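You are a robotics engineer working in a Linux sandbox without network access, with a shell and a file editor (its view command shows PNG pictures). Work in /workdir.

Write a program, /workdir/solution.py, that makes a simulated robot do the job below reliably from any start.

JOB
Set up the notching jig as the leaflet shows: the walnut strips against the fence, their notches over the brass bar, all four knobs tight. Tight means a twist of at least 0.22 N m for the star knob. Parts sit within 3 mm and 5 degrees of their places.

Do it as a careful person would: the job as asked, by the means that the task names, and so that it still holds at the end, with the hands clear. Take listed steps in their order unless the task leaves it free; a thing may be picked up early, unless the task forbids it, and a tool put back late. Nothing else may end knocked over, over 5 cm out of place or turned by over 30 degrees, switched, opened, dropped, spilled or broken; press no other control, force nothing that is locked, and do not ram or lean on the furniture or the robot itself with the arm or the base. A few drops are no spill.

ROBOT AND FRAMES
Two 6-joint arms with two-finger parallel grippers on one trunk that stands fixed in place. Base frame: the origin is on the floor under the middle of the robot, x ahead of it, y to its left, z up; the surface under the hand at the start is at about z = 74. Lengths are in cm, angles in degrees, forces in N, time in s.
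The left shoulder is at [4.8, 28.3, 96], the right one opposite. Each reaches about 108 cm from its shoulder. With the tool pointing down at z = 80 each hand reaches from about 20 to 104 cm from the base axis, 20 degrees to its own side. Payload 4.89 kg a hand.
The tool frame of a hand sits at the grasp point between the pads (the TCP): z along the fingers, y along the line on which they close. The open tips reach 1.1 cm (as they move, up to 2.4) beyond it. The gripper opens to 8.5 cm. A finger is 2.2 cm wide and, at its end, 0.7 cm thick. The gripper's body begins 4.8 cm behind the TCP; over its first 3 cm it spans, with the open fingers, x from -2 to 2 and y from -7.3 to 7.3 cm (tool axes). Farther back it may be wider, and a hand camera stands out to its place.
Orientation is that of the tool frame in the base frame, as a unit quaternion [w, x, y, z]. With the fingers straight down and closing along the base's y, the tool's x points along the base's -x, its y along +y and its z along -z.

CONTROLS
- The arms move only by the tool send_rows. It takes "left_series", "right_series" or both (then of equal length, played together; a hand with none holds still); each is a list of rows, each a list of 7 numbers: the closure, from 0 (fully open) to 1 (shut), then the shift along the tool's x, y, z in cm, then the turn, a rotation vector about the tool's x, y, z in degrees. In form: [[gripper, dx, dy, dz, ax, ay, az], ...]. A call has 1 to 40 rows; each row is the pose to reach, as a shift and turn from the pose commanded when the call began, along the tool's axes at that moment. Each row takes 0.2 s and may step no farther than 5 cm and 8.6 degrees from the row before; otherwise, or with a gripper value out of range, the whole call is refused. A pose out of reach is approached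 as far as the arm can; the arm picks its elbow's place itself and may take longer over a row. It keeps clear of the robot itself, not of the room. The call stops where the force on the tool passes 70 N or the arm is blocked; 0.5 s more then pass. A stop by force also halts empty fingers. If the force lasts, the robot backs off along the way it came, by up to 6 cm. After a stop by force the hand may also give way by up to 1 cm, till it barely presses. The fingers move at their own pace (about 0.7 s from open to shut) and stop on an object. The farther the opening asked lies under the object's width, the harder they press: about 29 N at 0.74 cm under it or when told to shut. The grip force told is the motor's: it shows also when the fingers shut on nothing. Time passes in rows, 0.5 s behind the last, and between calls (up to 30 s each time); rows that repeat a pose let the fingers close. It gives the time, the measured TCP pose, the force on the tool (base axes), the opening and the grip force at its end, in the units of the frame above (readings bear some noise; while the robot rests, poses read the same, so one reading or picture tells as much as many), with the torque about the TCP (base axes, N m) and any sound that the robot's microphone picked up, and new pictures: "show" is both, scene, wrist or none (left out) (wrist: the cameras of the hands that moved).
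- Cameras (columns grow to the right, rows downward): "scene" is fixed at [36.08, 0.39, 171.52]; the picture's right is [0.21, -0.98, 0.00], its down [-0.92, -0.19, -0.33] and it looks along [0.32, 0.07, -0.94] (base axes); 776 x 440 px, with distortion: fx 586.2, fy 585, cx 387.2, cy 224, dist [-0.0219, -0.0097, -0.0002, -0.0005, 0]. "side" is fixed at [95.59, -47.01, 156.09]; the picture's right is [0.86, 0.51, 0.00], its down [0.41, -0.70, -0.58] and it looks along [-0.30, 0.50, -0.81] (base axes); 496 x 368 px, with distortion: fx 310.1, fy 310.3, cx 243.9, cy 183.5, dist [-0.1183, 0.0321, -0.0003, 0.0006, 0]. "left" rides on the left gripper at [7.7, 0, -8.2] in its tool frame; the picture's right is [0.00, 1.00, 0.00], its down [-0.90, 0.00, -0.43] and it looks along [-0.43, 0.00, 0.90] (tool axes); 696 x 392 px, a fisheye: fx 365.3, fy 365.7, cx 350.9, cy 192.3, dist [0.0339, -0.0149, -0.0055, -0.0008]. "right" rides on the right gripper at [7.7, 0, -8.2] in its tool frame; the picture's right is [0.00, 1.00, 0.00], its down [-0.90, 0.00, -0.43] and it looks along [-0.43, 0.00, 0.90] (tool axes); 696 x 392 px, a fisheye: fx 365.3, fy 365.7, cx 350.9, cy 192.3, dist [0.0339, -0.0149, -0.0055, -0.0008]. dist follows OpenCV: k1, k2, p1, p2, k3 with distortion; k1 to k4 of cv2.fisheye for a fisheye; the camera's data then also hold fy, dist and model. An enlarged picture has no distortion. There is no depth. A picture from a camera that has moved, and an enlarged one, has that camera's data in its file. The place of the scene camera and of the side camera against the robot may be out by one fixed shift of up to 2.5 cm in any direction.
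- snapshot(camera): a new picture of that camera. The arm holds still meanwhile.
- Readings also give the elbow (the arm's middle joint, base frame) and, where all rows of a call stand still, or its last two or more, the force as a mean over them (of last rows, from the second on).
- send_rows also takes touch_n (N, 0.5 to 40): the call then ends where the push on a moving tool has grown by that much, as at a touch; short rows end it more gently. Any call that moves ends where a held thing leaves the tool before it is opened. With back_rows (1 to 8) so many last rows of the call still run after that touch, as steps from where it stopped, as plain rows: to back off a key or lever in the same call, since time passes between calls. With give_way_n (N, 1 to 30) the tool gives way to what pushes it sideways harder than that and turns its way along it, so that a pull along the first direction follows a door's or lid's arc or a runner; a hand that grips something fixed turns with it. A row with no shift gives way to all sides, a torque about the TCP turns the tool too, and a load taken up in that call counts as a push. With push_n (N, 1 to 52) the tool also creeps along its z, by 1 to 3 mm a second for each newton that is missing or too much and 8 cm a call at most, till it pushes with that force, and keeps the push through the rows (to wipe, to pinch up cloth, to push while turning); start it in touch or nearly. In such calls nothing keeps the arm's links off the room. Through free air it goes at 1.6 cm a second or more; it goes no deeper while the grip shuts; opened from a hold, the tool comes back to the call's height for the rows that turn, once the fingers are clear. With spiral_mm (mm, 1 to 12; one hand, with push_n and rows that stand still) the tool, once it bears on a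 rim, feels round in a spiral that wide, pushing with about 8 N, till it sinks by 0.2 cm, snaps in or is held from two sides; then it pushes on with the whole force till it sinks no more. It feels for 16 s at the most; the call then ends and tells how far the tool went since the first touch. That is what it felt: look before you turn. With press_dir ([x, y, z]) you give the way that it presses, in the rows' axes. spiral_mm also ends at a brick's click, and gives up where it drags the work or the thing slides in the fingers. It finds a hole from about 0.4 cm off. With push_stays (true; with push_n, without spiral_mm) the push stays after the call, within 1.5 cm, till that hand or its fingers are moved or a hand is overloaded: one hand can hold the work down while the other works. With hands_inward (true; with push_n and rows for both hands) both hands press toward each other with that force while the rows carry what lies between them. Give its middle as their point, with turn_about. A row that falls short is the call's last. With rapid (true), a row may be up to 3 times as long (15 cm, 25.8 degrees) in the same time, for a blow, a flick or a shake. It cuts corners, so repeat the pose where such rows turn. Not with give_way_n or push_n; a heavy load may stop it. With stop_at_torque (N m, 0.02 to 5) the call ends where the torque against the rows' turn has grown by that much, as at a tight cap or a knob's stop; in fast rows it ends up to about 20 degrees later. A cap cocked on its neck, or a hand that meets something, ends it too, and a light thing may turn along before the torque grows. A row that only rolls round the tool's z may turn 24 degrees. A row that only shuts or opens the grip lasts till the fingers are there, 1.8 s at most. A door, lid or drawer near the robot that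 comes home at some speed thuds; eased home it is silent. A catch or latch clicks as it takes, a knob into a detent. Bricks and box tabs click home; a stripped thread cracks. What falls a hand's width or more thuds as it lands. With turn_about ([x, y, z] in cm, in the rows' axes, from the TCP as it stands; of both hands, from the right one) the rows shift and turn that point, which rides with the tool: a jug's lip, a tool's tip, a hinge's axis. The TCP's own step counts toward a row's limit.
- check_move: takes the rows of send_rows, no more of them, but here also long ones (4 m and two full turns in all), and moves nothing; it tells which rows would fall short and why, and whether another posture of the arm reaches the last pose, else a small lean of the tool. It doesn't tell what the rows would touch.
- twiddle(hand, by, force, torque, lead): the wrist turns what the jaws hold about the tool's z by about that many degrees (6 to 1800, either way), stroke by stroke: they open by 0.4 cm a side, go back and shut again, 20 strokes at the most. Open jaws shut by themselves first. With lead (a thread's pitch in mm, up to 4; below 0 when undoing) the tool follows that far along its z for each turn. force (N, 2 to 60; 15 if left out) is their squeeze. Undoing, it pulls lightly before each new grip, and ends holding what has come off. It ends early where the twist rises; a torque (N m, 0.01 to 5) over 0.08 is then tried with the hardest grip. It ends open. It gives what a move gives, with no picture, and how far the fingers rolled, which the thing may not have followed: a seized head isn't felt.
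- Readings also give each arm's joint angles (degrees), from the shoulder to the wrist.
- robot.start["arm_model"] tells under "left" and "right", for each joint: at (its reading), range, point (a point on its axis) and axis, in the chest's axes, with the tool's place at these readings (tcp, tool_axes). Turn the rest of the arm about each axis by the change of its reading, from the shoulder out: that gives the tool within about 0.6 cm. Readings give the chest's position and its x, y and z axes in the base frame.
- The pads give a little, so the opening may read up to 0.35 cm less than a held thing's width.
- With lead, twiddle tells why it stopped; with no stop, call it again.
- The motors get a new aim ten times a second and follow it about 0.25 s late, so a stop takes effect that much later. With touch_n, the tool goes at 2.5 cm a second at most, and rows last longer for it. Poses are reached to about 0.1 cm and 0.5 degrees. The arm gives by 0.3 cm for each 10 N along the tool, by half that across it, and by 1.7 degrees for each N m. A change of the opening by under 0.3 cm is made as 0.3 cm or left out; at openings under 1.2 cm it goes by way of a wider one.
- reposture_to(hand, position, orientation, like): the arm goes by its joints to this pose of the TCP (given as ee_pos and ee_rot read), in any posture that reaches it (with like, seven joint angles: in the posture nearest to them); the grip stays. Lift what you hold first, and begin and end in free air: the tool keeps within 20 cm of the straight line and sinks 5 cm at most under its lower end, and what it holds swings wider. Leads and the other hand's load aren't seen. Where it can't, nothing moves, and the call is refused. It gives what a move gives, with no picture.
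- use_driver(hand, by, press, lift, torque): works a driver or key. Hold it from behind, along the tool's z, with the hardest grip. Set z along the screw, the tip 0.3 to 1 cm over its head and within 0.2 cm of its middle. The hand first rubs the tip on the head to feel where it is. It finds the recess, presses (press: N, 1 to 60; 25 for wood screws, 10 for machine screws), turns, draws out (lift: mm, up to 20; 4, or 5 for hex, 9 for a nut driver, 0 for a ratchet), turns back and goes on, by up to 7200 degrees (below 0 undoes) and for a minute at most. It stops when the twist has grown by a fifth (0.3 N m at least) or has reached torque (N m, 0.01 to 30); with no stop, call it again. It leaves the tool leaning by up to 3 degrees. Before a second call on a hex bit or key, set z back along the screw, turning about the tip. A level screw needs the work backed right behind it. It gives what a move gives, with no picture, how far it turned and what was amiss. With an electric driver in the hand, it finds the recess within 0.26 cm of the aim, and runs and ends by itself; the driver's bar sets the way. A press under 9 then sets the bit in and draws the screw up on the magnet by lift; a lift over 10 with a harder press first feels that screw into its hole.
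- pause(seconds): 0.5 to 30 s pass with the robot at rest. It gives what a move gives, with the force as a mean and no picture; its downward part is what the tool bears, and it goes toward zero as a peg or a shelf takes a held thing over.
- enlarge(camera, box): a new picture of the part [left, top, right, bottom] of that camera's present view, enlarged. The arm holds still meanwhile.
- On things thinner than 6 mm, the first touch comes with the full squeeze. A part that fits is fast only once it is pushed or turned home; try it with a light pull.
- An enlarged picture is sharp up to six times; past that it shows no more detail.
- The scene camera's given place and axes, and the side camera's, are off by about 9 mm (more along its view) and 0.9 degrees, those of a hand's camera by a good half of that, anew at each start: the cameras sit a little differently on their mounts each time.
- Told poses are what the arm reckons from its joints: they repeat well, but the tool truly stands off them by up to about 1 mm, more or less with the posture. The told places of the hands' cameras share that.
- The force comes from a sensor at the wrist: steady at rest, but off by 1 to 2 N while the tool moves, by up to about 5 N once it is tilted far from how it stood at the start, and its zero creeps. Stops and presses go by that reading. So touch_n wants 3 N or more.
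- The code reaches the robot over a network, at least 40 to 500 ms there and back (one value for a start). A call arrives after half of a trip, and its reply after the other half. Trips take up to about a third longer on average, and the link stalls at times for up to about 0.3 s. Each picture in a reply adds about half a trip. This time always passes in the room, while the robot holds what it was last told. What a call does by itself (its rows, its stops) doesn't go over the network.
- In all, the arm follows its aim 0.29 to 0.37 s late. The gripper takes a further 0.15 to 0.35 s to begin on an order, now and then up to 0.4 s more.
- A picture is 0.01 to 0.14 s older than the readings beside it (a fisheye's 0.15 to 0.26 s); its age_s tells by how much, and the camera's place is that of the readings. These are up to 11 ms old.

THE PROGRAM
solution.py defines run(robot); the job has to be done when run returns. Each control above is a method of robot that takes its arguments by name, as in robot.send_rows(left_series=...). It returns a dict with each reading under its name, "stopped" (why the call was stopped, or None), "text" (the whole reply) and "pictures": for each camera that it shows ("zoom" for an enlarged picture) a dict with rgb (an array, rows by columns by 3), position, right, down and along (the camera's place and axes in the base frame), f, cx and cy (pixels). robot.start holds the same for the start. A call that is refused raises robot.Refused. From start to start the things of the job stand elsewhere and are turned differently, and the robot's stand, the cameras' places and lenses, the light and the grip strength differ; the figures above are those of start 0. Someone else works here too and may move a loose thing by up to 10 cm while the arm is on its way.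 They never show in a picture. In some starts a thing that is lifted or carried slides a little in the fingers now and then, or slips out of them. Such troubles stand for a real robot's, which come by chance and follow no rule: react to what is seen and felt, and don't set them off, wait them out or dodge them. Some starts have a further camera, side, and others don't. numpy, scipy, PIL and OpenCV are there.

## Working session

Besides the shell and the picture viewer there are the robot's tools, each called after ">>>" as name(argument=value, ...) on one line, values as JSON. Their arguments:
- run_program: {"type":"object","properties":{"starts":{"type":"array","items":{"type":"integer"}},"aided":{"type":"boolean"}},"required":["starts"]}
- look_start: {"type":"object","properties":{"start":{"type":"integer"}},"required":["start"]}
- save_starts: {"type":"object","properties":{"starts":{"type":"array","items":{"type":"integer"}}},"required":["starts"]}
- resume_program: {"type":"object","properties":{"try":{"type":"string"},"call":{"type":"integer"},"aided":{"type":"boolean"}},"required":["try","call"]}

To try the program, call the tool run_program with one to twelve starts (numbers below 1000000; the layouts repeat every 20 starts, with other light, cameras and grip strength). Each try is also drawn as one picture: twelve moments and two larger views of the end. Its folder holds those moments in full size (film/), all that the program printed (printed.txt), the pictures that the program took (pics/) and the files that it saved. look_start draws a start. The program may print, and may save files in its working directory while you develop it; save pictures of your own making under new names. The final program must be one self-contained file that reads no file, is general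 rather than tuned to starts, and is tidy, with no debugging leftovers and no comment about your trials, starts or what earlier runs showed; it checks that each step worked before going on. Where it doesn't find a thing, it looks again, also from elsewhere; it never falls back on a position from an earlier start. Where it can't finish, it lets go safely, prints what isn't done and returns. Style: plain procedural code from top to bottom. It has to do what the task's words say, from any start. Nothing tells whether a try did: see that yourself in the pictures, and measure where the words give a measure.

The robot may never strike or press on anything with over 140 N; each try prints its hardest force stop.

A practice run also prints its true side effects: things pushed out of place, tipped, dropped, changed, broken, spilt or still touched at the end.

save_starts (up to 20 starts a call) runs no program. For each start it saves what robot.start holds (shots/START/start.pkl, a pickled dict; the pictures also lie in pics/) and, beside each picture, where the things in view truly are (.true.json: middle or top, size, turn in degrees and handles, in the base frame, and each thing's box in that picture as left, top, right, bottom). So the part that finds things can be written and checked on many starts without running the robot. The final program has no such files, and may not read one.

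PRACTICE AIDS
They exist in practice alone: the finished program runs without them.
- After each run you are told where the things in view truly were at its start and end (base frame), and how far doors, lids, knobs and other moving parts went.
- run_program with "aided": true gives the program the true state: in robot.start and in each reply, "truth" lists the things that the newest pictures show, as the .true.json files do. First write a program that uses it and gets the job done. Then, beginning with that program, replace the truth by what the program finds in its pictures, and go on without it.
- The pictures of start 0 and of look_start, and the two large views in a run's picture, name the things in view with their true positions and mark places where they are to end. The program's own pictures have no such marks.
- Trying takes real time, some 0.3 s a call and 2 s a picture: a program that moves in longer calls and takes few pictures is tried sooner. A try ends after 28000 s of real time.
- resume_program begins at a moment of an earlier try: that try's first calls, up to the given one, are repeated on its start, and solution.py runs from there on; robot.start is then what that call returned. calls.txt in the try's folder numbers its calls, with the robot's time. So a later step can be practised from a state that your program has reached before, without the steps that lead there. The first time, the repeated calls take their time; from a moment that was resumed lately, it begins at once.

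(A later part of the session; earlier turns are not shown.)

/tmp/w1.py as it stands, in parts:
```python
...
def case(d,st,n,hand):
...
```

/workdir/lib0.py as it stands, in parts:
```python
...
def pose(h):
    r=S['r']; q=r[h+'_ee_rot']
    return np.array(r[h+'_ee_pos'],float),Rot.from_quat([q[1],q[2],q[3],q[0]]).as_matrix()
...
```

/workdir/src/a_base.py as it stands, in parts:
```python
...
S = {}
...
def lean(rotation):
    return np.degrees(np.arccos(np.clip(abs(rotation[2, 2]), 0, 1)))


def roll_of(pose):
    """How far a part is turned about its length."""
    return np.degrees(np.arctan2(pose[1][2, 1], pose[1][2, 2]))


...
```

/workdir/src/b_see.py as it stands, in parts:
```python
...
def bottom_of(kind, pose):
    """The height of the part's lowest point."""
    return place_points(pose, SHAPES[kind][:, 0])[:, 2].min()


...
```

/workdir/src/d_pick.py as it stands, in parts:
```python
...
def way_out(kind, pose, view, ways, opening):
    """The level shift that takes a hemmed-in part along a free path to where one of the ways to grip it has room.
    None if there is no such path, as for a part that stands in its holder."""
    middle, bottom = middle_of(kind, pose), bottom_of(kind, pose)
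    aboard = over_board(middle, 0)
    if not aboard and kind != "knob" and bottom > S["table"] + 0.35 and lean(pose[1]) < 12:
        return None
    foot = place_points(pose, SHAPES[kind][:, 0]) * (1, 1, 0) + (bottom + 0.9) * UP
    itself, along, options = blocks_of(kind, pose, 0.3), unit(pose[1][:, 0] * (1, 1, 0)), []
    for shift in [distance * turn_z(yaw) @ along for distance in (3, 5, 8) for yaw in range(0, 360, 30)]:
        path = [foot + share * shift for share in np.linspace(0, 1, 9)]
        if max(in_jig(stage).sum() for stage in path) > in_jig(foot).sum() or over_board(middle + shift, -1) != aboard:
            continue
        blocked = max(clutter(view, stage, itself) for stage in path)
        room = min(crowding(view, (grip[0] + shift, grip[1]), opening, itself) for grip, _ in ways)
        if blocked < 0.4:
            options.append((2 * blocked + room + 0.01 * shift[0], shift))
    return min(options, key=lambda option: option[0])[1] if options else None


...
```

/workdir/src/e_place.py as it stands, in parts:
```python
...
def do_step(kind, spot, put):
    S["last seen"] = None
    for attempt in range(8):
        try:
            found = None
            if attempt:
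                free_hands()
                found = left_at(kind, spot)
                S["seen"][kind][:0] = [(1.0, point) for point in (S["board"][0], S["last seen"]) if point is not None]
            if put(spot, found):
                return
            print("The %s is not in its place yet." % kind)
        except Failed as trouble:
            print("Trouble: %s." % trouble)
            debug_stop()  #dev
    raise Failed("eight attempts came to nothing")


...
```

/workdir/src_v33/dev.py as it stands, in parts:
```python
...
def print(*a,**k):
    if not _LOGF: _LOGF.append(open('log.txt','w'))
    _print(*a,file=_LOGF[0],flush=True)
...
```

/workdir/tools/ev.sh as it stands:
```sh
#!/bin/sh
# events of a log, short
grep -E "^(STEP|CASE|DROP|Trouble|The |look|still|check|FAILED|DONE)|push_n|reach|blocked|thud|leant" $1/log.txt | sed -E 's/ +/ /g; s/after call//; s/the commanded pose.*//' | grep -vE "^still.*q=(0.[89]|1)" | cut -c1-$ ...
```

View /tmp/m.png

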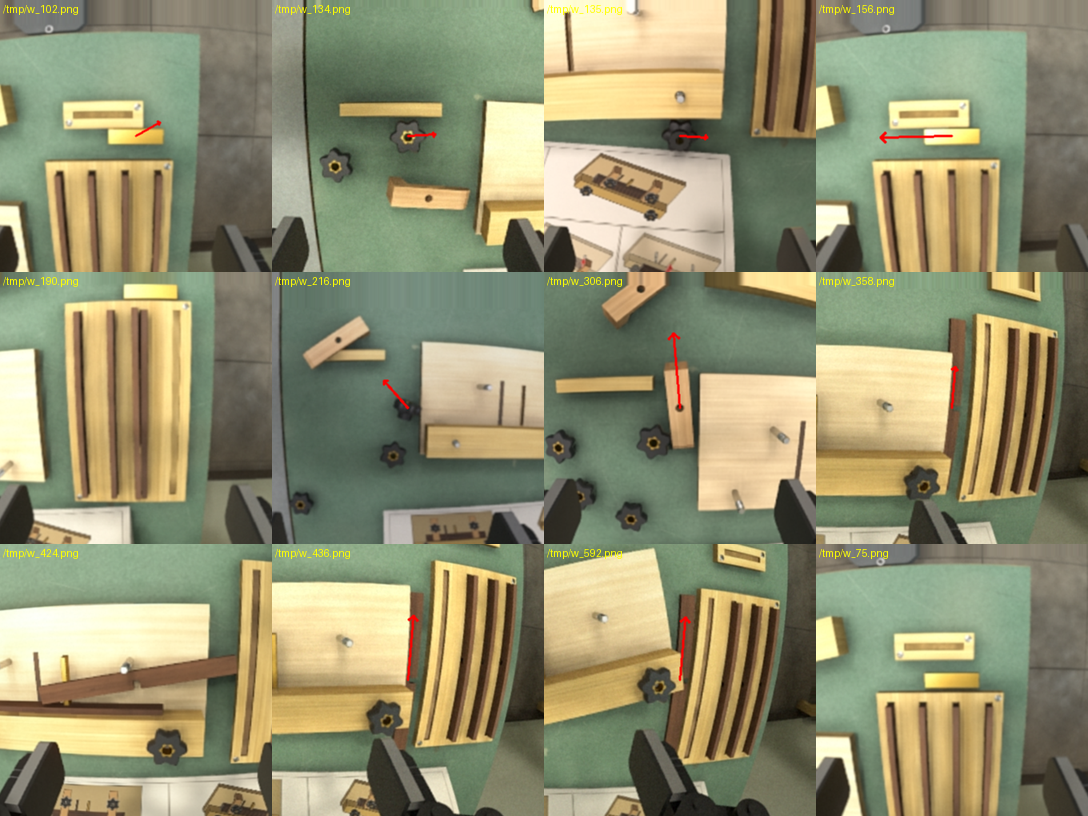

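```bash
cd /workdir && sed -i 's/if blocked < 0.4:/if blocked < 0.6:/' src/d_pick.py && python3 /tmp/w1.py | cut -c1-80 | head -3; cat src/exp_resume.py.txt; grep -n -A6 "DROPPING strip" runs/035_start166/log.txt | cut -c1-110
```

```text
033_start167 75 bar [52.13 25.2  74.22] 0.89 None 0.6 [0.71, 0.79]
033_start167 102 bar [50.74 26.84 74.37] 0.95 [-1.53  2.58  0.  ] 0.6 [0.34, 0.7
033_start167 156 bar [50.79 25.72 74.52] 0.93 [ 0.08 -8.    0.  ] 0.6 [0.53, 0.7
def run(robot):
    resume(robot,STATE); MAXT[0]=8; S['held']=None
    for h in HANDS: S['closure'][h]=float(np.clip(1-gap(h)/8.5,0,1))
    try:
        kind=STEPS[FIRST][1]; S['seen'][kind].insert(0,(1.0,np.array(LAST,float)))
        for i,(name,*step) in list(enumerate(STEPS))[FIRST:END]:
            save_state(f'state{i}'); print('STEP',i,name,'after call',S['n'],'clock',S.get('clock'))
            do_step(*step)
        for h in HANDS: park(h)
        say('DONE troubles',S.get('troubles',0))
    except KeyboardInterrupt: say('ABORT at',i)
    except Failed as e: say('FAILED at',i,e)
    except Exception: say(traceback.format_exc())
_appeal=appeal
def appeal(kind,score,pose,spot): return _appeal(kind,score,pose,spot)-0.1*np.linalg.norm((middle_of(kind,pose)-spot)[:2])
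361:DROPPING strip 0.01
362-  #338 834.0 send l  p[65.74 12.32 85.59] y-5.2 l0.2 F[-0.4 -0.3  0.2] T[0.06, -0.04, 0.0] g1.2/0.1 
363-  #339 835.6 paus r {'seconds': 1} p[ 50.13 -46.12 103.81] y0.2 l0.4 F[-0.6  1.4 -0.3] T[-0.19, -0.09, 0.0
364-  #340 837.0 send l  p[65.74 12.32 85.58] y-5.2 l0.2 F[-0.2 -0.2  0.5] T[0.05, -0.01, 0.0] g0.0/32.1 
365-Trouble: dropped on purpose.
366-   TRUE notching boa [70.5, -7.5, 77.3] -91.0 
367-   TRUE pine fence [76.1, -7.5, 77.6] 89.0 
```

```bash
cd /workdir && cat >> /tmp/w1.py <<'EOF'
EOF
sed -e 's/^os.system.*/_c=clutter/' -e '/^for n in/d' -e '/^case(/d' /tmp/w1.py > /tmp/w2.py; cat >> /tmp/w2.py <<'EOF'
_w=way_out
def way_out(kind,pose,view,ways,opening):
    bottom=bottom_of(kind,pose); print('bottom',bottom-S['table'],'lean',lean(pose[1]),'roll',roll_of(pose))
    return _w(kind,pose,view,ways,opening)
L=[]
def clutter(v,p,i):
    r=_c(v,p,i)
    if len(p)>80: L.append(round(float(r),2))
    return r
case('033_start167','case69',75,'left')
print(np.reshape(L,(-1,9))[[0,3,6,9,24,30]])
EOF
python3 /tmp/w2.py
```

```text
bottom -0.0621061266312779 lean 89.44542887063247 roll 89.44541167413959
033_start167 75 bar [52.13 25.2  74.22] 0.89 None 0.6 [0.71, 0.79]Traceback (most recent call last):
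  File "/tmp/w2.py", line 31, in <module>
    print(np.reshape(L,(-1,9))[[0,3,6,9,24,30]])
          ~~~~~~~~~~~~~~~~~~~~^^^^^^^^^^^^^^^^^
IndexError: index 0 is out of bounds for axis 0 with size 0
```

```bash
cd /workdir && sed -i "s/^case('033_start167','case69',75,'left')/import off; off.clutter=clutter\n&/" /tmp/w2.py && python3 /tmp/w2.py
```

```text
bottom -0.0621061266312779 lean 89.44542887063247 roll 89.44541167413959
033_start167 75 bar [52.13 25.2  74.22] 0.89 None 0.6 [0.71, 0.79]
[[0.98 0.79 0.76 0.71 0.67 0.63 0.59 0.54 0.5 ]
 [0.98 0.58 0.53 0.47 0.76 0.69 0.4  0.42 0.55]
 [0.98 0.82 0.77 0.73 0.69 0.65 0.6  0.56 0.52]
 [0.98 1.   1.   1.   1.   1.   1.   1.   1.  ]
 [0.98 0.73 0.62 0.5  0.39 0.28 0.38 0.35 0.46]
 [0.98 0.74 0.63 0.52 0.41 0.3  0.18 0.   0.  ]]
```

```bash
cd /workdir && sed -i 's/(bottom + 0.9) \* UP/(bottom + 0.4) * UP/; s/if blocked < 0.6:/if blocked < 0.5:/' src/d_pick.py && python3 /tmp/w1.py | cut -c1-85; cp src/exp_resume.py.txt src/exp.py; sed -i '/^_appeal/,$d' src/exp.py; echo "STATE='/workdir/runs/035_start166/state4.pkl'; FIRST=4; END=8; LAST=(69,9,75)" >> src/exp.py; sh mk.sh
```

```text
033_start167 75 bar [52.13 25.2  74.22] 0.89 [ 0.03 -8.    0.  ] 0.6 [0.71, 0.79]
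033_start167 102 bar [50.74 26.84 74.37] 0.95 [-0.03  3.    0.  ] 0.6 [0.34, 0.7]
033_start167 156 bar [50.79 25.72 74.52] 0.93 [-0.03  3.    0.  ] 0.6 [0.53, 0.77]
033_start167 190 strip [64.4  24.77 77.16] 0.92 None 0.0 [1.0, 1.0]
033_start165 306 arm [ 71.04 -24.87  76.19] 0.95 [-7.97 -0.65  0.  ] 0.4 [2.07, 2.17,
028_start160 216 knob [ 70.17 -14.26  76.14] 0.79 [-3.65 -3.42  0.  ] 0.4 [2.0]
035_start166 134 knob [ 66.42 -31.34  76.44] 0.89 [-0.2   2.99  0.  ] 1.1 [0.14, 0.2,
035_start166 358 strip [69.2   8.26 74.36] 0.94 [-5.    0.09  0.  ] 0.5 [2.12, 2.3, 2
035_start166 436 strip [72.44  8.54 74.33] 0.94 [-8.   -0.03  0.  ] 0.6 [0.65, 2.26, 
035_start166 592 strip [69.28  9.47 74.29] 0.82 [-8.   -0.16  0.  ] 0.6 [0.64, 0.63, 
034_start161 424 strip [64.33 15.39 76.71] 0.9 None 0.1 [0.03, 2.0, 2.0, 2.0]
034_start163 135 knob [86.56 -1.12 73.99] 0.75 [0.2  2.99 0.  ] 0.7 [0.0, 0.02, 2.63,
```

>>> resume_program(try="035_start166", call=340, aided=true)

```text
start 166: the program ran to its end; ended at 1429 s after 255 calls; force stops 0; side effects: none; picture: runs/036_start166/film.png
truly, at the start (base frame, cm): notching board middle [70.5, -7.2, 77.3], turned -90.0 degrees; pine fence middle [55.7, -14.7, 75.6], turned 91.0 degrees; brass index bar middle [48.2, 18.3, 74.8], turned -63.0 degrees; walnut strip middle [69.5, 24.2, 75.7], turned 0.0 degrees; walnut strip middle [69.5, 20.6, 75.7], turned 0.0 degrees; walnut strip middle [69.5, 17.0, 75.7], turned 0.0 degrees; walnut strip middle [69.5, 13.4, 75.7], turned 0.0 degrees; hold-down arm middle [48.9, -12.9, 74.8], turned -160.0 degrees; hold-down arm middle [73.4, -28.8, 74.8], turned -9.0 degrees; star knob middle [66.4, -31.3, 75.2], turned 64.0 degrees; star knob middle [69.8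, -39.4, 75.2], turned -83.0 degrees; star knob middle [82.0, -31.2, 75.2], turned 89.0 degrees; star knob middle [90.3, -40.5, 75.2], turned -177.0 degrees; leaflet middle [94.8, -2.9, 87.3], turned -91.0 degrees
truly, at the end (base frame, cm): notching board middle [70.5, -7.5, 77.3], turned -91.0 degrees; pine fence middle [76.1, -7.5, 77.6], turned 89.0 degrees; brass index bar middle [70.9, -7.4, 76.0], turned -91.0 degrees; walnut strip middle [71.6, -7.5, 77.0], turned -91.0 degrees; walnut strip middle [72.3, -7.5, 77.0], turned -91.0 degrees; walnut strip middle [72.9, -7.5, 77.0], turned -91.0 degrees; walnut strip middle [73.6, -7.5, 77.0], turned 89.0 degrees; hold-down arm middle [48.9, -12.9, 74.8], turned -160.0 degrees; hold-down arm middle [73.6, -28.9, 74.8], turned -10.0 degrees; star knob middle [76.0, -18.7, 80.4], turned -95.0 degrees; star knob middle [69.8, -39.4, 75.2], turned -83.0 degrees; star knob middle [76.3, 3.7, 80.4], turned 47.0 degrees; star knob middle [90.3, -40.5, 75.2], turned -177.0 degrees; corner peg middle [61.7, -63.0, 76.2], turned -90.0 degrees; corner peg middle [66.2, -63.0, 76.2], turned -90.0 degrees; corner peg middle [70.7, -63.0, 76.2], turned -90.0 degrees
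DONE troubles 6
```

```bash
cd /workdir; sh tools/ev.sh runs/036_start166 130 | grep -v "^still" | head -50
```

```text
STEP 4 strip 1  324 clock 838.1
look #330 strip [69.19 8.27 74.32] y-3.17 t[88.81 1.63] q=0.93 [ 0.95 88.83] ERR[-0.01 -1.03 -0.98] -2
 #345 892.4 send l {'push_n': 4} p[74.21 9.15 78.07] y-0.6 l0.5 F[0.4 2.1 3.4] T[-0.18, -0.03, 0.05] g0.0/28.2 
Trouble: there is no room for the fingers round the strip.
look #359 strip [72.58 -7.54 78.56] y89.38 t[ 0.81 -0.53] q=0.11 [0.17 0.81] ERR[ 3.38 -16.84 3.26] -90
look #365 strip [69.2 8.28 74.34] y-0.87 t[87.72 -0.12] q=0.94 [ 0.81 87.72] ERR[-0. -1.02 -0.96] 0
 #380 978.8 send r {'push_n': 4} p[64.26 9.37 77.12] y179.3 l0.2 F[-0.9 0.3 4. ] T[-0.15, 0.0, 0.06] g0.0/29.3 
Trouble: there is no room for the fingers round the strip.
look #395 strip [72.46 -8.22 78.84] y88.56 t[7.66 1.16] q=0.12 [0.18 7.66] ERR[ 6.36 -17.62 3.54] 90
look #401 strip [66.05 8.38 74.36] y0.85 t[88.06 -1.5 ] q=0.95 [ 0.9 88.07] ERR[-0.05 -1.02 -0.94] 2
 #416 1071.9 send r {'push_n': 4} p[63.07 9.4 77.14] y179.2 l0.2 F[-1. -0.3 4.8] T[-0.08, -0.01, 0.03] g0.0/28.6 
Trouble: there is no room for the fingers round the strip.
look #431 strip [72.81 -7.61 77.99] y89.27 t[ 0.7 -0.22] q=0.10 [0.16 0.7 ] ERR[ 9.51 -17.11 2.69] -90
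look #437 strip [63.28 8.43 74.34] y-8.61 t[89.63 5.95] q=0.95 [ 0.94 89.77] ERR[-0.02 -1.07 -0.96] -8
look #462 strip [64.99 -7.39 77.97] y89.36 t[-0.86 0.01] q=0.98 [ 0.99 -0.86] ERR[-0.01 0.01 -0.03] 0
check #486 strip [73.64 -7.52 77.97] y89.19 t[-0.61 0.08] q=0.98 d=[ 0.02 0.03 -0.02] y-0.01 t[-0.6 0.08] 0.99 ERR[ 0.04 -0.02 -0.
STEP 5 strip 2  486 clock 1237.9
look #493 strip [69.52 16.93 76.67] y179.92 t[-0.11 -0.14] q=0.93 [ 0.93 -0.11] ERR[ 0.02 -0.07 -0.03] -0
check #517 strip [72.98 -7.56 77.99] y89.12 t[-0.02 0.09] q=0.95 d=[-0.01 0.01 -0.01] y-0.08 t[-0.02 0.09] 1.0 ERR[ 0.08 -0.06 -0.
STEP 6 strip 3  517 clock 1302.8
look #523 strip [69.53 20.54 76.65] y-0.09 t[-0.12 0.14] q=0.92 [ 0.95 -0.12] ERR[ 0.03 -0.06 -0.05] -0
check #547 strip [72.26 -7.53 77.99] y89.13 t[-0.13 0.06] q=0.94 d=[-0.01 0.03 -0. ] y-0.04 t[-0.12 0.07] 1.0 ERR[ 0.06 -0.03 -0.0
STEP 7 strip 4  547 clock 1364.7
look #553 strip [69.54 24.13 76.73] y-0.11 t[1.07 0.09] q=0.80 [0.97 1.07] ERR[ 0.04 -0.07 0.03] -0
check #577 strip [71.58 -7.49 77.97] y89.09 t[-0.21 0.08] q=0.91 d=[ 0.03 0.03 -0.03] y-0.09 t[-0.21 0.09] 1.0 ERR[-0.02 0.01 -0.0
DONE troubles 6
```

```bash
cd /workdir && sed -i 's/room + 0.01 \* shift\[0\]/room + 0.03 * shift[0]/' src/d_pick.py && sed -i 's/for attempt in range(8):/for attempt in range(12):/; s/eight attempts/twelve attempts/' src/e_place.py && cp src/exp_full.py.txt src/exp.py && sh mk.sh && rm -rf src_v36 && cp -r src src_v36
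```

```text
(no output)
```

>>> run_program(starts=[180,181,182,183,184,185,186,187,188,189], aided=true)

```text
start 180: the program ran to its end; ended at 1612 s after 618 calls; force stops 0; side effects: none; picture: runs/037_start180/film.png
truly, at the start (base frame, cm): notching board middle [69.5, 2.9, 77.3], turned -90.0 degrees; pine fence middle [54.9, 3.2, 75.6], turned -93.0 degrees; brass index bar middle [48.7, 25.8, 74.8], turned 139.0 degrees; walnut strip middle [69.5, 34.2, 75.7], turned 0.0 degrees; walnut strip middle [69.5, 30.6, 75.7], turned 0.0 degrees; walnut strip middle [69.5, 27.0, 75.7], turned 0.0 degrees; walnut strip middle [69.5, 23.4, 75.7], turned 0.0 degrees; hold-down arm middle [61.8, -24.4, 75.6], turned -147.0 degrees; hold-down arm middle [47.9, -10.2, 74.8], turned 14.0 degrees; star knob middle [83.5, -22.6, 75.2], turned -47.0 degrees; star knob middle [71.6, -22.5, 75.2], turned -89.0 degrees; star knob middle [77.0, -16.4, 75.2], turned 82.0 degrees; star knob middle [85.7, -30.7, 75.2], turned 58.0 degrees; corner peg middle [61.7, -53.0, 76.2], turned -90.0 degrees; corner peg middle [66.2, -53.0, 76.2], turned -90.0 degrees; corner peg middle [70.7, -53.0, 76.2], turned -90.0 degrees
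truly, at the end (base frame, cm): notching board middle [69.6, 2.5, 77.3], turned -90.0 degrees; pine fence middle [75.2, 2.5, 77.6], turned -90.0 degrees; brass index bar middle [70.0, 2.5, 76.0], turned 90.0 degrees; walnut strip middle [70.6, 2.5, 77.0], turned -90.0 degrees; walnut strip middle [71.3, 2.5, 77.0], turned -90.0 degrees; walnut strip middle [72.0, 2.5, 77.0], turned -90.0 degrees; walnut strip middle [72.7, 2.5, 77.0], turned -90.0 degrees; hold-down arm middle [68.0, -4.7, 77.6], turned -90.0 degrees; hold-down arm middle [68.1, 9.7, 77.6], turned -90.0 degrees; star knob middle [67.6, 9.7, 80.4], turned -79.0 degrees; star knob middle [75.1, -8.7, 80.4], turned -86.0 degrees; star knob middle [75.2, 13.7, 80.4], turned 175.0 degrees; star knob middle [67.5, -4.7, 80.4], turned -31.0 degrees; corner peg middle [61.7, -53.0, 76.2], turned -90.0 degrees; corner peg middle [66.2, -53.0, 76.2], turned -90.0 degrees; numbered cross strip middle [56.2, -64.5, 75.6], turned -90.0 degrees
DONE troubles 2

start 181: the program ran to its end; ended at 1400 s after 563 calls; force stops 0; side effects: none; picture: runs/037_start181/film.png
truly, at the start (base frame, cm): notching board middle [65.5, 7.8, 77.3], turned -90.0 degrees; pine fence middle [50.5, 8.8, 75.6], turned -93.0 degrees; brass index bar middle [43.5, 23.1, 74.8], turned 155.0 degrees; walnut strip middle [64.5, 39.2, 75.7], turned 0.0 degrees; walnut strip middle [64.5, 35.6, 75.7], turned 0.0 degrees; walnut strip middle [64.5, 32.0, 75.7], turned 0.0 degrees; walnut strip middle [64.5, 28.4, 75.7], turned 0.0 degrees; hold-down arm middle [48.7, -11.5, 74.8], turned -76.0 degrees; hold-down arm middle [50.6, -20.9, 74.8], turned -95.0 degrees; star knob middle [64.0, -14.6,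 75.2], turned -99.0 degrees; star knob middle [71.6, -25.5, 75.2], turned -60.0 degrees; star knob middle [76.0, -13.7, 75.2], turned -15.0 degrees; star knob middle [89.7, -17.1, 75.2], turned 173.0 degrees; leaflet middle [88.2, 19.0, 87.3], turned -88.0 degrees; corner peg middle [56.7, -48.0, 76.2], turned -90.0 degrees; corner peg middle [61.2, -48.0, 76.2], turned -90.0 degrees
truly, at the end (base frame, cm): notching board middle [65.0, 7.2, 77.3], turned -91.0 degrees; pine fence middle [70.5, 7.2, 77.6], turned -91.0 degrees; brass index bar middle [65.4, 7.2, 76.0], turned 89.0 degrees; walnut strip middle [66.0, 7.2, 77.0], turned -90.0 degrees; walnut strip middle [66.7, 7.2, 77.0], turned -90.0 degrees; walnut strip middle [67.4, 7.2, 77.0], turned -90.0 degrees; walnut strip middle [68.1, 7.2, 77.0], turned -90.0 degrees; hold-down arm middle [63.6, 14.4, 77.6], turned -90.0 degrees; hold-down arm middle [63.4, 0.0, 77.6], turned -90.0 degrees; star knob middle [70.7, 18.3, 80.4], turned -65.0 degrees; star knob middle [62.9, 0.0, 80.4], turned -148.0 degrees; star knob middle [70.5, -4.1, 80.4], turned -81.0 degrees; star knob middle [63.0, 14.4, 80.4], turned 111.0 degrees; corner peg middle [56.7, -48.0, 76.2], turned -90.0 degrees; corner peg middle [61.2, -48.0, 76.2], turned -90.0 degrees; numbered cross strip middle [51.2, -59.5, 75.6], turned -90.0 degrees
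DONE troubles 2

start 182: the program ran to its end; ended at 1340 s after 540 calls; force stops 0; side effects: none; picture: runs/037_start182/film.png
truly, at the start (base frame, cm): notching board middle [65.5, -12.2, 77.3], turned -90.0 degrees; pine fence middle [50.6, -15.4, 75.6], turned -81.0 degrees; brass index bar middle [41.3, 7.6, 74.8], turned -130.0 degrees; walnut strip middle [64.5, 19.2, 75.7], turned 0.0 degrees; walnut strip middle [64.5, 15.6, 75.7], turned 0.0 degrees; walnut strip middle [64.5, 12.0, 75.7], turned 0.0 degrees; walnut strip middle [64.5, 8.4, 75.7], turned 0.0 degrees; hold-down arm middle [57.6, -41.0, 75.6], turned -38.0 degrees; hold-down arm middle [48.7, -37.2, 74.8], turned -28.0 degrees; star knob middle [68.5, -37.9, 75.2], turned -96.0 degrees; star knob middle [66.6, -44.8, 75.2], turned 99.0 degrees; star knob middle [72.3, -32.3, 75.2], turned 83.0 degrees; star knob middle [82.8, -40.1, 75.2], turned 144.0 degrees; corner peg middle [61.2, -68.0, 76.2], turned -90.0 degrees; corner peg middle [56.7, -68.0, 76.2], turned -90.0 degrees; corner peg middle [65.7, -68.0, 76.2], turned -90.0 degrees
truly, at the end (base frame, cm): notching board middle [65.4, -12.3, 77.3], turned -90.0 degrees; pine fence middle [71.1, -12.3, 77.6], turned -90.0 degrees; brass index bar middle [65.8, -12.3, 76.0], turned -90.0 degrees; walnut strip middle [66.5, -12.3, 77.0], turned -90.0 degrees; walnut strip middle [67.2, -12.2, 77.0], turned -90.0 degrees; walnut strip middle [67.9, -12.2, 77.0], turned -90.0 degrees; walnut strip middle [68.6, -12.3, 77.0], turned -90.0 degrees; hold-down arm middle [64.0, -5.1, 77.6], turned -90.0 degrees; hold-down arm middle [64.0, -19.5, 77.6], turned -91.0 degrees; star knob middle [71.0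, -23.5, 80.4], turned -96.0 degrees; star knob middle [63.4, -19.5, 80.4], turned 141.0 degrees; star knob middle [71.0, -1.1, 80.4], turned 43.0 degrees; star knob middle [63.4, -5.1, 80.4], turned 97.0 degrees; corner peg middle [56.7, -68.0, 76.2], turned -90.0 degrees; corner peg middle [61.2, -68.0, 76.2], turned -90.0 degrees; corner peg middle [65.7, -68.0, 76.2], turned -90.0 degrees
DONE troubles 0

start 183: the program ran to its end; ended at 1386 s after 526 calls; force stops 0; side effects: none; picture: runs/037_start183/film.png
truly, at the start (base frame, cm): notching board middle [75.5, -12.2, 77.3], turned -90.0 degrees; pine fence middle [58.3, -11.9, 75.6], turned -73.0 degrees; brass index bar middle [57.5, 13.3, 75.5], turned 0.0 degrees; walnut strip middle [78.7, 21.8, 75.0], turned 0.0 degrees; walnut strip middle [74.5, 15.6, 75.7], turned 0.0 degrees; walnut strip middle [74.5, 12.0, 75.7], turned 0.0 degrees; walnut strip middle [74.5, 8.4, 75.7], turned 0.0 degrees; hold-down arm middle [62.7, -34.8, 74.8], turned -123.0 degrees; hold-down arm middle [53.5, -39.5, 74.8], turned 1.0 degrees; star knob middle [74.9, -34.9, 75.2], turned -78.0 degrees; star knob middle [75.2, -44.7, 75.2], turned -93.0 degrees; star knob middle [81.7, -33.4, 75.2], turned -101.0 degrees; star knob middle [86.7, -42.6, 75.2], turned 10.0 degrees; leaflet middle [96.8, -17.1, 87.3], turned -95.0 degrees; corner peg middle [66.7, -68.0, 76.2], turned -90.0 degrees; corner peg middle [71.2, -68.0, 76.2], turned -90.0 degrees
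truly, at the end (base frame, cm): notching board middle [75.4, -12.3, 77.3], turned -90.0 degrees; pine fence middle [81.0, -12.3, 77.6], turned 90.0 degrees; brass index bar middle [75.8, -12.3, 76.0], turned 90.0 degrees; walnut strip middle [76.4, -12.3, 77.0], turned -90.0 degrees; walnut strip middle [77.1, -12.3, 77.0], turned -90.0 degrees; walnut strip middle [77.8, -12.3, 77.0], turned -90.0 degrees; walnut strip middle [78.5, -12.3, 77.0], turned -90.0 degrees; hold-down arm middle [73.9, -5.1, 77.6], turned -90.0 degrees; hold-down arm middle [73.9, -19.5, 77.6], turned -90.0 degrees; star knob middle [81.0, -23.5, 80.4], turned -94.0 degrees; star knob middle [73.4, -19.5, 80.4], turned -44.0 degrees; star knob middle [81.0, -1.1, 80.4], turned -81.0 degrees; star knob middle [73.4, -5.1, 80.4], turned 29.0 degrees; corner peg middle [66.7, -68.0, 76.2], turned -90.0 degrees; corner peg middle [71.2, -68.0, 76.2], turned -90.0 degrees; corner peg middle [75.7, -68.0, 76.2], turned -90.0 degrees
DONE troubles 1

start 184: the program ran to its end; ended at 1330 s after 508 calls; force stops 0; side effects: none; picture: runs/037_start184/film.png
truly, at the start (base frame, cm): notching board middle [65.5, -2.2, 77.3], turned -90.0 degrees; pine fence middle [49.1, 1.2, 75.6], turned -84.0 degrees; brass index bar middle [41.7, 27.0, 74.8], turned -65.0 degrees; walnut strip middle [64.5, 29.2, 75.7], turned 0.0 degrees; walnut strip middle [64.5, 25.6, 75.7], turned 0.0 degrees; walnut strip middle [64.5, 22.0, 75.7], turned 0.0 degrees; walnut strip middle [64.5, 18.4, 75.7], turned 0.0 degrees; hold-down arm middle [47.3, -30.6, 74.8], turned 38.0 degrees; hold-down arm middle [50.5, -20.4, 74.8], turned 72.0 degrees; star knob middle [64.7, -28.5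, 75.2], turned -15.0 degrees; star knob middle [71.2, -35.6, 75.2], turned -27.0 degrees; star knob middle [75.8, -26.2, 75.2], turned -73.0 degrees; star knob middle [88.7, -31.3, 75.2], turned -87.0 degrees; corner peg middle [65.7, -58.0, 76.2], turned -90.0 degrees; corner peg middle [61.2, -58.0, 76.2], turned -90.0 degrees; corner peg middle [70.2, -58.0, 76.2], turned -90.0 degrees
truly, at the end (base frame, cm): notching board middle [65.3, -2.6, 77.3], turned -90.0 degrees; pine fence middle [70.9, -2.6, 77.6], turned -90.0 degrees; brass index bar middle [65.8, -2.6, 76.0], turned -90.0 degrees; walnut strip middle [66.4, -2.6, 77.0], turned -90.0 degrees; walnut strip middle [67.1, -2.6, 77.0], turned -90.0 degrees; walnut strip middle [68.5, -2.6, 77.0], turned -90.0 degrees; walnut strip middle [67.8, -2.6, 77.0], turned -90.0 degrees; hold-down arm middle [63.9, -9.8, 77.6], turned -90.0 degrees; hold-down arm middle [63.9, 4.6, 77.6], turned -90.0 degrees; star knob middle [63.3, -9.8, 80.4], turned -35.0 degrees; star knob middle [63.4, 4.6, 80.4], turned -85.0 degrees; star knob middle [71.0, 8.6, 80.4], turned -66.0 degrees; star knob middle [70.9, -13.8, 80.4], turned -180.0 degrees; corner peg middle [56.7, -58.0, 76.2], turned -90.0 degrees; corner peg middle [61.2, -58.0, 76.2], turned -90.0 degrees; corner peg middle [65.7, -58.0, 76.2], turned -90.0 degrees
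DONE troubles 0

start 185: the program ran to its end; ended at 1231 s after 508 calls; force stops 0; side effects: none; picture: runs/037_start185/film.png
truly, at the start (base frame, cm): notching board middle [75.5, -7.2, 77.3], turned -90.0 degrees; pine fence middle [57.4, -7.2, 75.6], turned 83.0 degrees; brass index bar middle [52.3, 23.6, 74.8], turned -6.0 degrees; walnut strip middle [74.5, 24.2, 75.7], turned 0.0 degrees; walnut strip middle [74.5, 20.6, 75.7], turned 0.0 degrees; walnut strip middle [74.5, 17.0, 75.7], turned 0.0 degrees; walnut strip middle [74.5, 13.4, 75.7], turned 0.0 degrees; hold-down arm middle [68.9, -32.9, 75.6], turned -90.0 degrees; hold-down arm middle [58.4, -28.8, 74.8], turned 40.0 degrees; star knob middle [75.0, -27.5, 75.2], turned -106.0 degrees; star knob middle [75.5, -39.0, 75.2], turned 144.0 degrees; star knob middle [84.6, -30.9, 75.2], turned 113.0 degrees; star knob middle [81.7, -37.1, 75.2], turned -88.0 degrees; leaflet middle [99.8, -10.9, 87.3], turned -87.0 degrees; corner peg middle [66.7, -63.0, 76.2], turned -90.0 degrees; corner peg middle [71.2, -63.0, 76.2], turned -90.0 degrees
truly, at the end (base frame, cm): notching board middle [75.4, -7.3, 77.3], turned -90.0 degrees; pine fence middle [81.0, -7.3, 77.6], turned 90.0 degrees; brass index bar middle [75.8, -7.3, 76.0], turned -90.0 degrees; walnut strip middle [76.5, -7.3, 77.0], turned -90.0 degrees; walnut strip middle [77.2, -7.3, 77.0], turned -90.0 degrees; walnut strip middle [77.9, -7.3, 77.0], turned -90.0 degrees; walnut strip middle [78.6, -7.3, 77.0], turned -90.0 degrees; hold-down arm middle [73.9, -0.1, 77.6], turned -90.0 degrees; hold-down arm middle [73.9, -14.5, 77.6], turned -90.0 degrees; star knob middle [81.0, 3.8, 80.4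], turned -77.0 degrees; star knob middle [73.4, -14.5, 80.4], turned 142.0 degrees; star knob middle [81.0, -18.6, 80.4], turned 89.0 degrees; star knob middle [73.4, -0.1, 80.4], turned -86.0 degrees; corner peg middle [66.7, -63.0, 76.2], turned -90.0 degrees; corner peg middle [71.2, -63.0, 76.2], turned -90.0 degrees; corner peg middle [75.7, -63.0, 76.2], turned -90.0 degrees
DONE troubles 0

start 186: the program ran to its end; ended at 1339 s after 555 calls; force stops 0; side effects: none; picture: runs/037_start186/film.png
truly, at the start (base frame, cm): notching board middle [70.5, -7.2, 77.3], turned -90.0 degrees; pine fence middle [55.7, -14.7, 75.6], turned 91.0 degrees; brass index bar middle [48.2, 18.3, 74.8], turned -63.0 degrees; walnut strip middle [69.5, 24.2, 75.7], turned 0.0 degrees; walnut strip middle [69.5, 20.6, 75.7], turned 0.0 degrees; walnut strip middle [69.5, 17.0, 75.7], turned 0.0 degrees; walnut strip middle [69.5, 13.4, 75.7], turned 0.0 degrees; hold-down arm middle [48.9, -12.9, 74.8], turned -160.0 degrees; hold-down arm middle [73.4, -28.8, 74.8], turned -9.0 degrees; star knob middle [66.4, -31.3, 75.2], turned 64.0 degrees; star knob middle [69.8, -39.4, 75.2], turned -83.0 degrees; star knob middle [82.0, -31.2, 75.2], turned 89.0 degrees; star knob middle [90.3, -40.5, 75.2], turned -177.0 degrees
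truly, at the end (base frame, cm): notching board middle [70.3, -7.4, 77.3], turned -90.0 degrees; pine fence middle [75.9, -7.4, 77.6], turned 90.0 degrees; brass index bar middle [70.7, -7.4, 76.0], turned -90.0 degrees; walnut strip middle [71.3, -7.4, 77.0], turned -90.0 degrees; walnut strip middle [72.0, -7.4, 77.0], turned -90.0 degrees; walnut strip middle [73.4, -7.4, 77.0], turned -90.0 degrees; walnut strip middle [72.7, -7.4, 77.0], turned -90.0 degrees; hold-down arm middle [68.8, -0.2, 77.6], turned -91.0 degrees; hold-down arm middle [68.8, -14.6, 77.6], turned -90.0 degrees; star knob middle [75.9, 3.8, 80.4], turned 106.0 degrees; star knob middle [68.3, -14.6, 80.4], turned -44.0 degrees; star knob middle [75.9, -18.6, 80.4], turned 30.0 degrees; star knob middle [68.3, -0.2, 80.4], turned 94.0 degrees; corner peg middle [61.7, -63.0, 76.2], turned -90.0 degrees; corner peg middle [66.2, -63.0, 76.2], turned -90.0 degrees; corner peg middle [70.7, -63.0, 76.2], turned -90.0 degrees
DONE troubles 1

start 187: the program ran to its end; ended at 1421 s after 582 calls; force stops 0; side effects: none; picture: runs/037_start187/film.png
truly, at the start (base frame, cm): notching board middle [65.5, -2.2, 77.3], turned -90.0 degrees; pine fence middle [48.2, -1.6, 75.6], turned -81.0 degrees; brass index bar middle [47.5, 23.3, 75.5], turned 0.0 degrees; walnut strip middle [64.5, 29.2, 75.7], turned 0.0 degrees; walnut strip middle [64.5, 25.6, 75.7], turned 0.0 degrees; walnut strip middle [64.5, 22.0, 75.7], turned 0.0 degrees; walnut strip middle [64.5, 18.4, 75.7], turned 0.0 degrees; hold-down arm middle [46.0, -35.3, 74.8], turned -2.0 degrees; hold-down arm middle [52.8, -24.2, 74.8], turned -114.0 degrees; star knob middle [65.1, -22.4, 75.2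], turned 156.0 degrees; star knob middle [63.2, -31.6, 75.2], turned -115.0 degrees; star knob middle [70.0, -29.9, 75.2], turned -135.0 degrees; star knob middle [80.1, -32.7, 75.2], turned 119.0 degrees; corner peg middle [61.2, -58.0, 76.2], turned -90.0 degrees; corner peg middle [65.7, -58.0, 76.2], turned -90.0 degrees; corner peg middle [56.7, -58.0, 76.2], turned -90.0 degrees
truly, at the end (base frame, cm): notching board middle [65.4, -2.3, 77.3], turned -90.0 degrees; pine fence middle [71.1, -2.3, 77.6], turned -90.0 degrees; brass index bar middle [65.8, -2.3, 76.0], turned 90.0 degrees; walnut strip middle [66.5, -2.3, 77.0], turned -90.0 degrees; walnut strip middle [67.2, -2.3, 77.0], turned -90.0 degrees; walnut strip middle [67.9, -2.3, 77.0], turned -90.0 degrees; walnut strip middle [68.6, -2.3, 77.0], turned -90.0 degrees; hold-down arm middle [64.0, -9.5, 77.6], turned -89.0 degrees; hold-down arm middle [63.9, 4.9, 77.6], turned -90.0 degrees; star knob middle [71.0, -13.5, 80.4], turned 156.0 degrees; star knob middle [63.4, 4.9, 80.4], turned -83.0 degrees; star knob middle [71.0, 8.9, 80.4], turned -127.0 degrees; star knob middle [63.4, -9.5, 80.4], turned 85.0 degrees; corner peg middle [56.7, -58.0, 76.2], turned -90.0 degrees; corner peg middle [61.2, -58.0, 76.2], turned -90.0 degrees; corner peg middle [65.7, -58.0, 76.2], turned -90.0 degrees
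DONE troubles 2

start 188: the program ran to its end; ended at 1422 s after 520 calls; force stops 0; side effects: none; picture: runs/037_start188/film.png
truly, at the start (base frame, cm): notching board middle [75.5, -7.2, 77.3], turned -90.0 degrees; pine fence middle [58.8, -12.3, 75.6], turned -87.0 degrees; brass index bar middle [53.5, 15.7, 74.8], turned -42.0 degrees; walnut strip middle [74.5, 24.2, 75.7], turned 0.0 degrees; walnut strip middle [74.5, 20.6, 75.7], turned 0.0 degrees; walnut strip middle [74.5, 17.0, 75.7], turned 0.0 degrees; walnut strip middle [74.5, 13.4, 75.7], turned 0.0 degrees; hold-down arm middle [54.7, -31.0, 74.8], turned 90.0 degrees; hold-down arm middle [67.9, -38.5, 75.6], turned 91.0 degrees; star knob middle [78.2, -29.7, 75.2], turned -111.0 degrees; star knob middle [76.8, -37.0, 75.2], turned -172.0 degrees; star knob middle [91.4, -30.1, 75.2], turned 18.0 degrees; star knob middle [96.0, -40.1, 75.2], turned 67.0 degrees; corner peg middle [66.7, -63.0, 76.2], turned -90.0 degrees; corner peg middle [71.2, -63.0, 76.2], turned -90.0 degrees; corner peg middle [75.7, -63.0, 76.2], turned -90.0 degrees
truly, at the end (base frame, cm): notching board middle [75.4, -7.5, 77.3], turned -90.0 degrees; pine fence middle [81.0, -7.5, 77.6], turned -90.0 degrees; brass index bar middle [75.8, -7.5, 76.0], turned -90.0 degrees; walnut strip middle [76.4, -7.4, 77.0], turned -90.0 degrees; walnut strip middle [77.1, -7.5, 77.0], turned -90.0 degrees; walnut strip middle [77.8, -7.5, 77.0], turned -90.0 degrees; walnut strip middle [78.5, -7.5, 77.0], turned -90.0 degrees; hold-down arm middle [73.8, -0.3, 77.6], turned -90.0 degrees; hold-down arm middle [73.9, -14.7, 77.6], turned -89.0 degrees; star knob middle [81.0, 3.7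, 80.4], turned -74.0 degrees; star knob middle [81.0, -18.7, 80.4], turned -149.0 degrees; star knob middle [73.4, -0.3, 80.4], turned -29.0 degrees; star knob middle [73.4, -14.7, 80.4], turned -40.0 degrees; corner peg middle [66.7, -63.0, 76.2], turned -90.0 degrees; corner peg middle [71.2, -63.0, 76.2], turned -90.0 degrees; corner peg middle [75.7, -63.0, 76.2], turned -90.0 degrees
DONE troubles 0

start 189: the program ran to its end; ended at 1419 s after 504 calls; force stops 0; side effects: none; picture: runs/037_start189/film.png
truly, at the start (base frame, cm): notching board middle [65.5, -2.2, 77.3], turned -90.0 degrees; pine fence middle [47.6, -2.2, 75.6], turned 91.0 degrees; brass index bar middle [43.3, 21.6, 74.8], turned 58.0 degrees; walnut strip middle [64.5, 31.5, 75.0], turned -1.0 degrees; walnut strip middle [64.5, 25.6, 75.7], turned 0.0 degrees; walnut strip middle [64.5, 22.0, 75.7], turned 0.0 degrees; walnut strip middle [64.5, 18.4, 75.7], turned 0.0 degrees; hold-down arm middle [72.6, -33.0, 74.8], turned 11.0 degrees; hold-down arm middle [58.5, -22.2, 75.6], turned 85.0 degrees; star knob middle [67.7, -23.5, 75.2], turned 20.0 degrees; star knob middle [66.2, -33.4, 75.2], turned -88.0 degrees; star knob middle [73.5, -24.7, 75.2], turned -90.0 degrees; star knob middle [81.1, -29.0, 75.2], turned 126.0 degrees; leaflet middle [87.5, -2.5, 87.3], turned -90.0 degrees; corner peg middle [61.2, -58.0, 76.2], turned -90.0 degrees; corner peg middle [65.7, -58.0, 76.2], turned -90.0 degrees
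truly, at the end (base frame, cm): notching board middle [65.5, -2.4, 77.3], turned -90.0 degrees; pine fence middle [71.2, -2.4, 77.6], turned 90.0 degrees; brass index bar middle [65.9, -2.3, 76.0], turned 90.0 degrees; walnut strip middle [66.5, -2.3, 77.0], turned -90.0 degrees; walnut strip middle [67.3, -2.3, 77.0], turned -90.0 degrees; walnut strip middle [68.0, -2.3, 77.0], turned -90.0 degrees; walnut strip middle [68.7, -2.3, 77.0], turned -90.0 degrees; hold-down arm middle [64.0, -9.5, 77.6], turned -90.0 degrees; hold-down arm middle [64.1, 4.9, 77.6], turned -90.0 degrees; star knob middle [71.2, 8.8, 80.4], turned 55.0 degrees; star knob middle [63.5, -9.6, 80.4], turned -91.0 degrees; star knob middle [71.1, -13.6, 80.4], turned -148.0 degrees; star knob middle [63.6, 4.8, 80.4], turned 101.0 degrees; corner peg middle [56.7, -58.0, 76.2], turned -90.0 degrees; corner peg middle [61.2, -58.0, 76.2], turned -90.0 degrees; corner peg middle [65.7, -58.0, 76.2], turned -90.0 degrees
DONE troubles 0
```

```bash
cd /workdir; python3 tools/stat.py 037 | cut -c1-190 | grep -v "out of reach" | head -70
```

```text
FALSElook arm 4 0.33@180#431 0.31@180#437 med 0.29
FALSElook bar 6 0.27@187#244 0.26@187#213 med 0.24
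FALSElook fence 2 0.40@181#92 0.31@181#70 med 0.36
FALSElook knob 3 0.08@183#407 0.06@186#102 med 0.06
FALSEstill fence 1 0.12@181#80 med 0.12
FALSEstill knob 1 0.00@183#395 med 0.0
board board 132 0.76@181#66 0.77@181#176 med 1.0
calibrated board 20 0.90@186#17 0.97@181#34 med 0.99
check arm 20 0.84@183#361 0.86@189#386 med 0.88
check bar 11 0.73@182#212 0.90@180#278 med 0.93
check fence 10 0.91@181#126 0.91@186#76 med 0.94
check knob 40 0.85@180#193 0.85@186#227 med 0.92
check strip 40 0.76@189#330 0.80@189#299 med 0.92
held arm 20 0.92@180#458 0.93@182#409 med 0.98
held bar 11 0.98@180#265 0.98@186#243 med 1.0
held fence 10 0.79@181#112 0.96@180#63 med 0.99
held knob 40 0.89@185#143 0.89@185#462 med 0.93
held strip 40 0.95@182#260 0.95@182#290 med 0.99
hover board 121 0.49@181#400 0.70@181#249 med 1.0
look arm 21 0.77@185#334 0.80@189#337 med 0.89
look bar 13 0.76@187#222 0.77@186#234 med 0.86
look fence 12 0.85@183#52 0.87@185#51 med 0.91
look knob 47 0.03@180#103 0.72@186#111 med 0.88
look strip 40 0.75@183#307 0.81@181#361 med 0.88
still arm 21 0.96@180#477 0.96@184#334 med 0.99
still bar 13 0.20@187#189 0.36@187#224 med 0.98
still fence 11 1.00@180#53 1.00@181#102 med 1.0
still knob 45 0.67@180#505 0.69@182#84 med 0.87
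still strip 40 0.83@187#318 0.85@187#288 med 0.96
tight knob 40 0.88@187#171 0.89@185#119 med 0.92
check max {'fence': [0.16, 0.27, 0.22], 'knob': [0.18, 0.56, 1.18], 'bar': [0.44, 0.4, 0.99], 'strip': [0.17, 0.85, 0.17], 'arm': [0.17, 0.33, 0.85]}
twist steps [ 2.  6. 14.] T [0.28 0.35 0.45]
fence 10 [[4.5, 4.5, 2.8, 2.3, -0.1], [4.5, 4.5, 0.5, -0.2], [2.8, 2.8, -0.0], [3.8, 3.2, -0.1], [2.8, 2.8, 0.0], [2.8, 2.8, -0.0], [2.8, 2.8, 0.0], [2.3, 2.3, -0.0]]
knob 40 [[1.3, 1.3, 0.7], [1.1, 0.5], [1.1, 0.5], [1.2, 0.6], [1.3, 1.3, 0.6], [1.2, 0.7], [1.2, 0.7]]
bar 11 [[0.9, 0.8, 0.2], [0.9, 0.9, 0.3], [0.8, 0.8, 0.1], [0.8, 0.8, 0.1], [0.9, 0.3], [0.8, 0.3], [0.9, 0.1]]
strip 40 [[0.7, -0.0], [0.5, -0.2], [0.6, -0.1], [0.7, 0.0], [0.7, -0.0]]
arm 20 [[0.7, 0.7, -0.1], [2.4, 1.3, -0.2], [0.8, 0.8, -0.1], [0.8, 0.8, -0.3], [1.4, 1.1, -0.1], [0.8, 0.8, -0.1], [0.8, 0.8, 0.0], [0.7, 0.7, -0.1], [0.7, 0.7, -0.1], [0.7, 0.7, -0.1], [0.
180 Trouble: the right hand was stopped: stopped in row 4 (right hand): the held thing left the tool; the commanded pose is now the measured one.
180#130 look knob err[ 0.96 -0.21 -0.38] q0.76 t[54.65 -0.2 ]
180#265 held bar d[ 0.01 -0.03  0.01] t[-0.49  3.6 ] q0.98 err[ 0.07 -0.05  0.07]
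180   #412 1038.5 sendg0.0/28.3 heard: thud | stopped in row 8 (right hand): the held thing left the tool; the commanded pose is now the measured one
180 Trouble: the right hand was stopped: stopped in row 8 (right hand): the held thing left the tool; the commanded pose is now the measured one.
181 Trouble: the right hand was stopped: stopped in row 4 (right hand): the held thing left the tool; the commanded pose is now the measured one.
181 Trouble: the fence is no longer where it was seen.
182 The bar is not in its place yet.
182#260 held strip d[ 0.   -0.01 -0.23] t[-0.29  2.86] q0.95 err[-0.   -0.15 -0.03]
182#290 held strip d[ 0.03  0.01 -0.21] t[-0.23  2.71] q0.95 err[-0.01 -0.11 -0.07]
182#409 held arm d[ 0.15  0.05 -0.4 ] t[-0.18 -1.18] q0.93 err[-0.02  0.06 -0.1 ]
182#437 held knob d[ 0.09  0.02 -0.43] t[-0.23 -0.01] q0.9 err[ 0.11  0.05 -0.02]
183 Trouble: the knob is no longer where it was seen.
186 Trouble: the right hand was stopped: stopped in row 1 (right hand): the held thing left the tool; the commanded pose is now the measured one.
186#111 look knob err[ 0.16 -1.02 -0.51] q0.72 t[54.69  0.26]
187#187 look bar err[ 0.97 -0.06 -0.47] q0.85 t[   1.84 -149.91]
187 Trouble: the bar is no longer where it was seen.
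187#222 look bar err[-0.31 -0.06  1.16] q0.76 t[11.1  -3.41]
187 Trouble: the fingers missed the bar.
```

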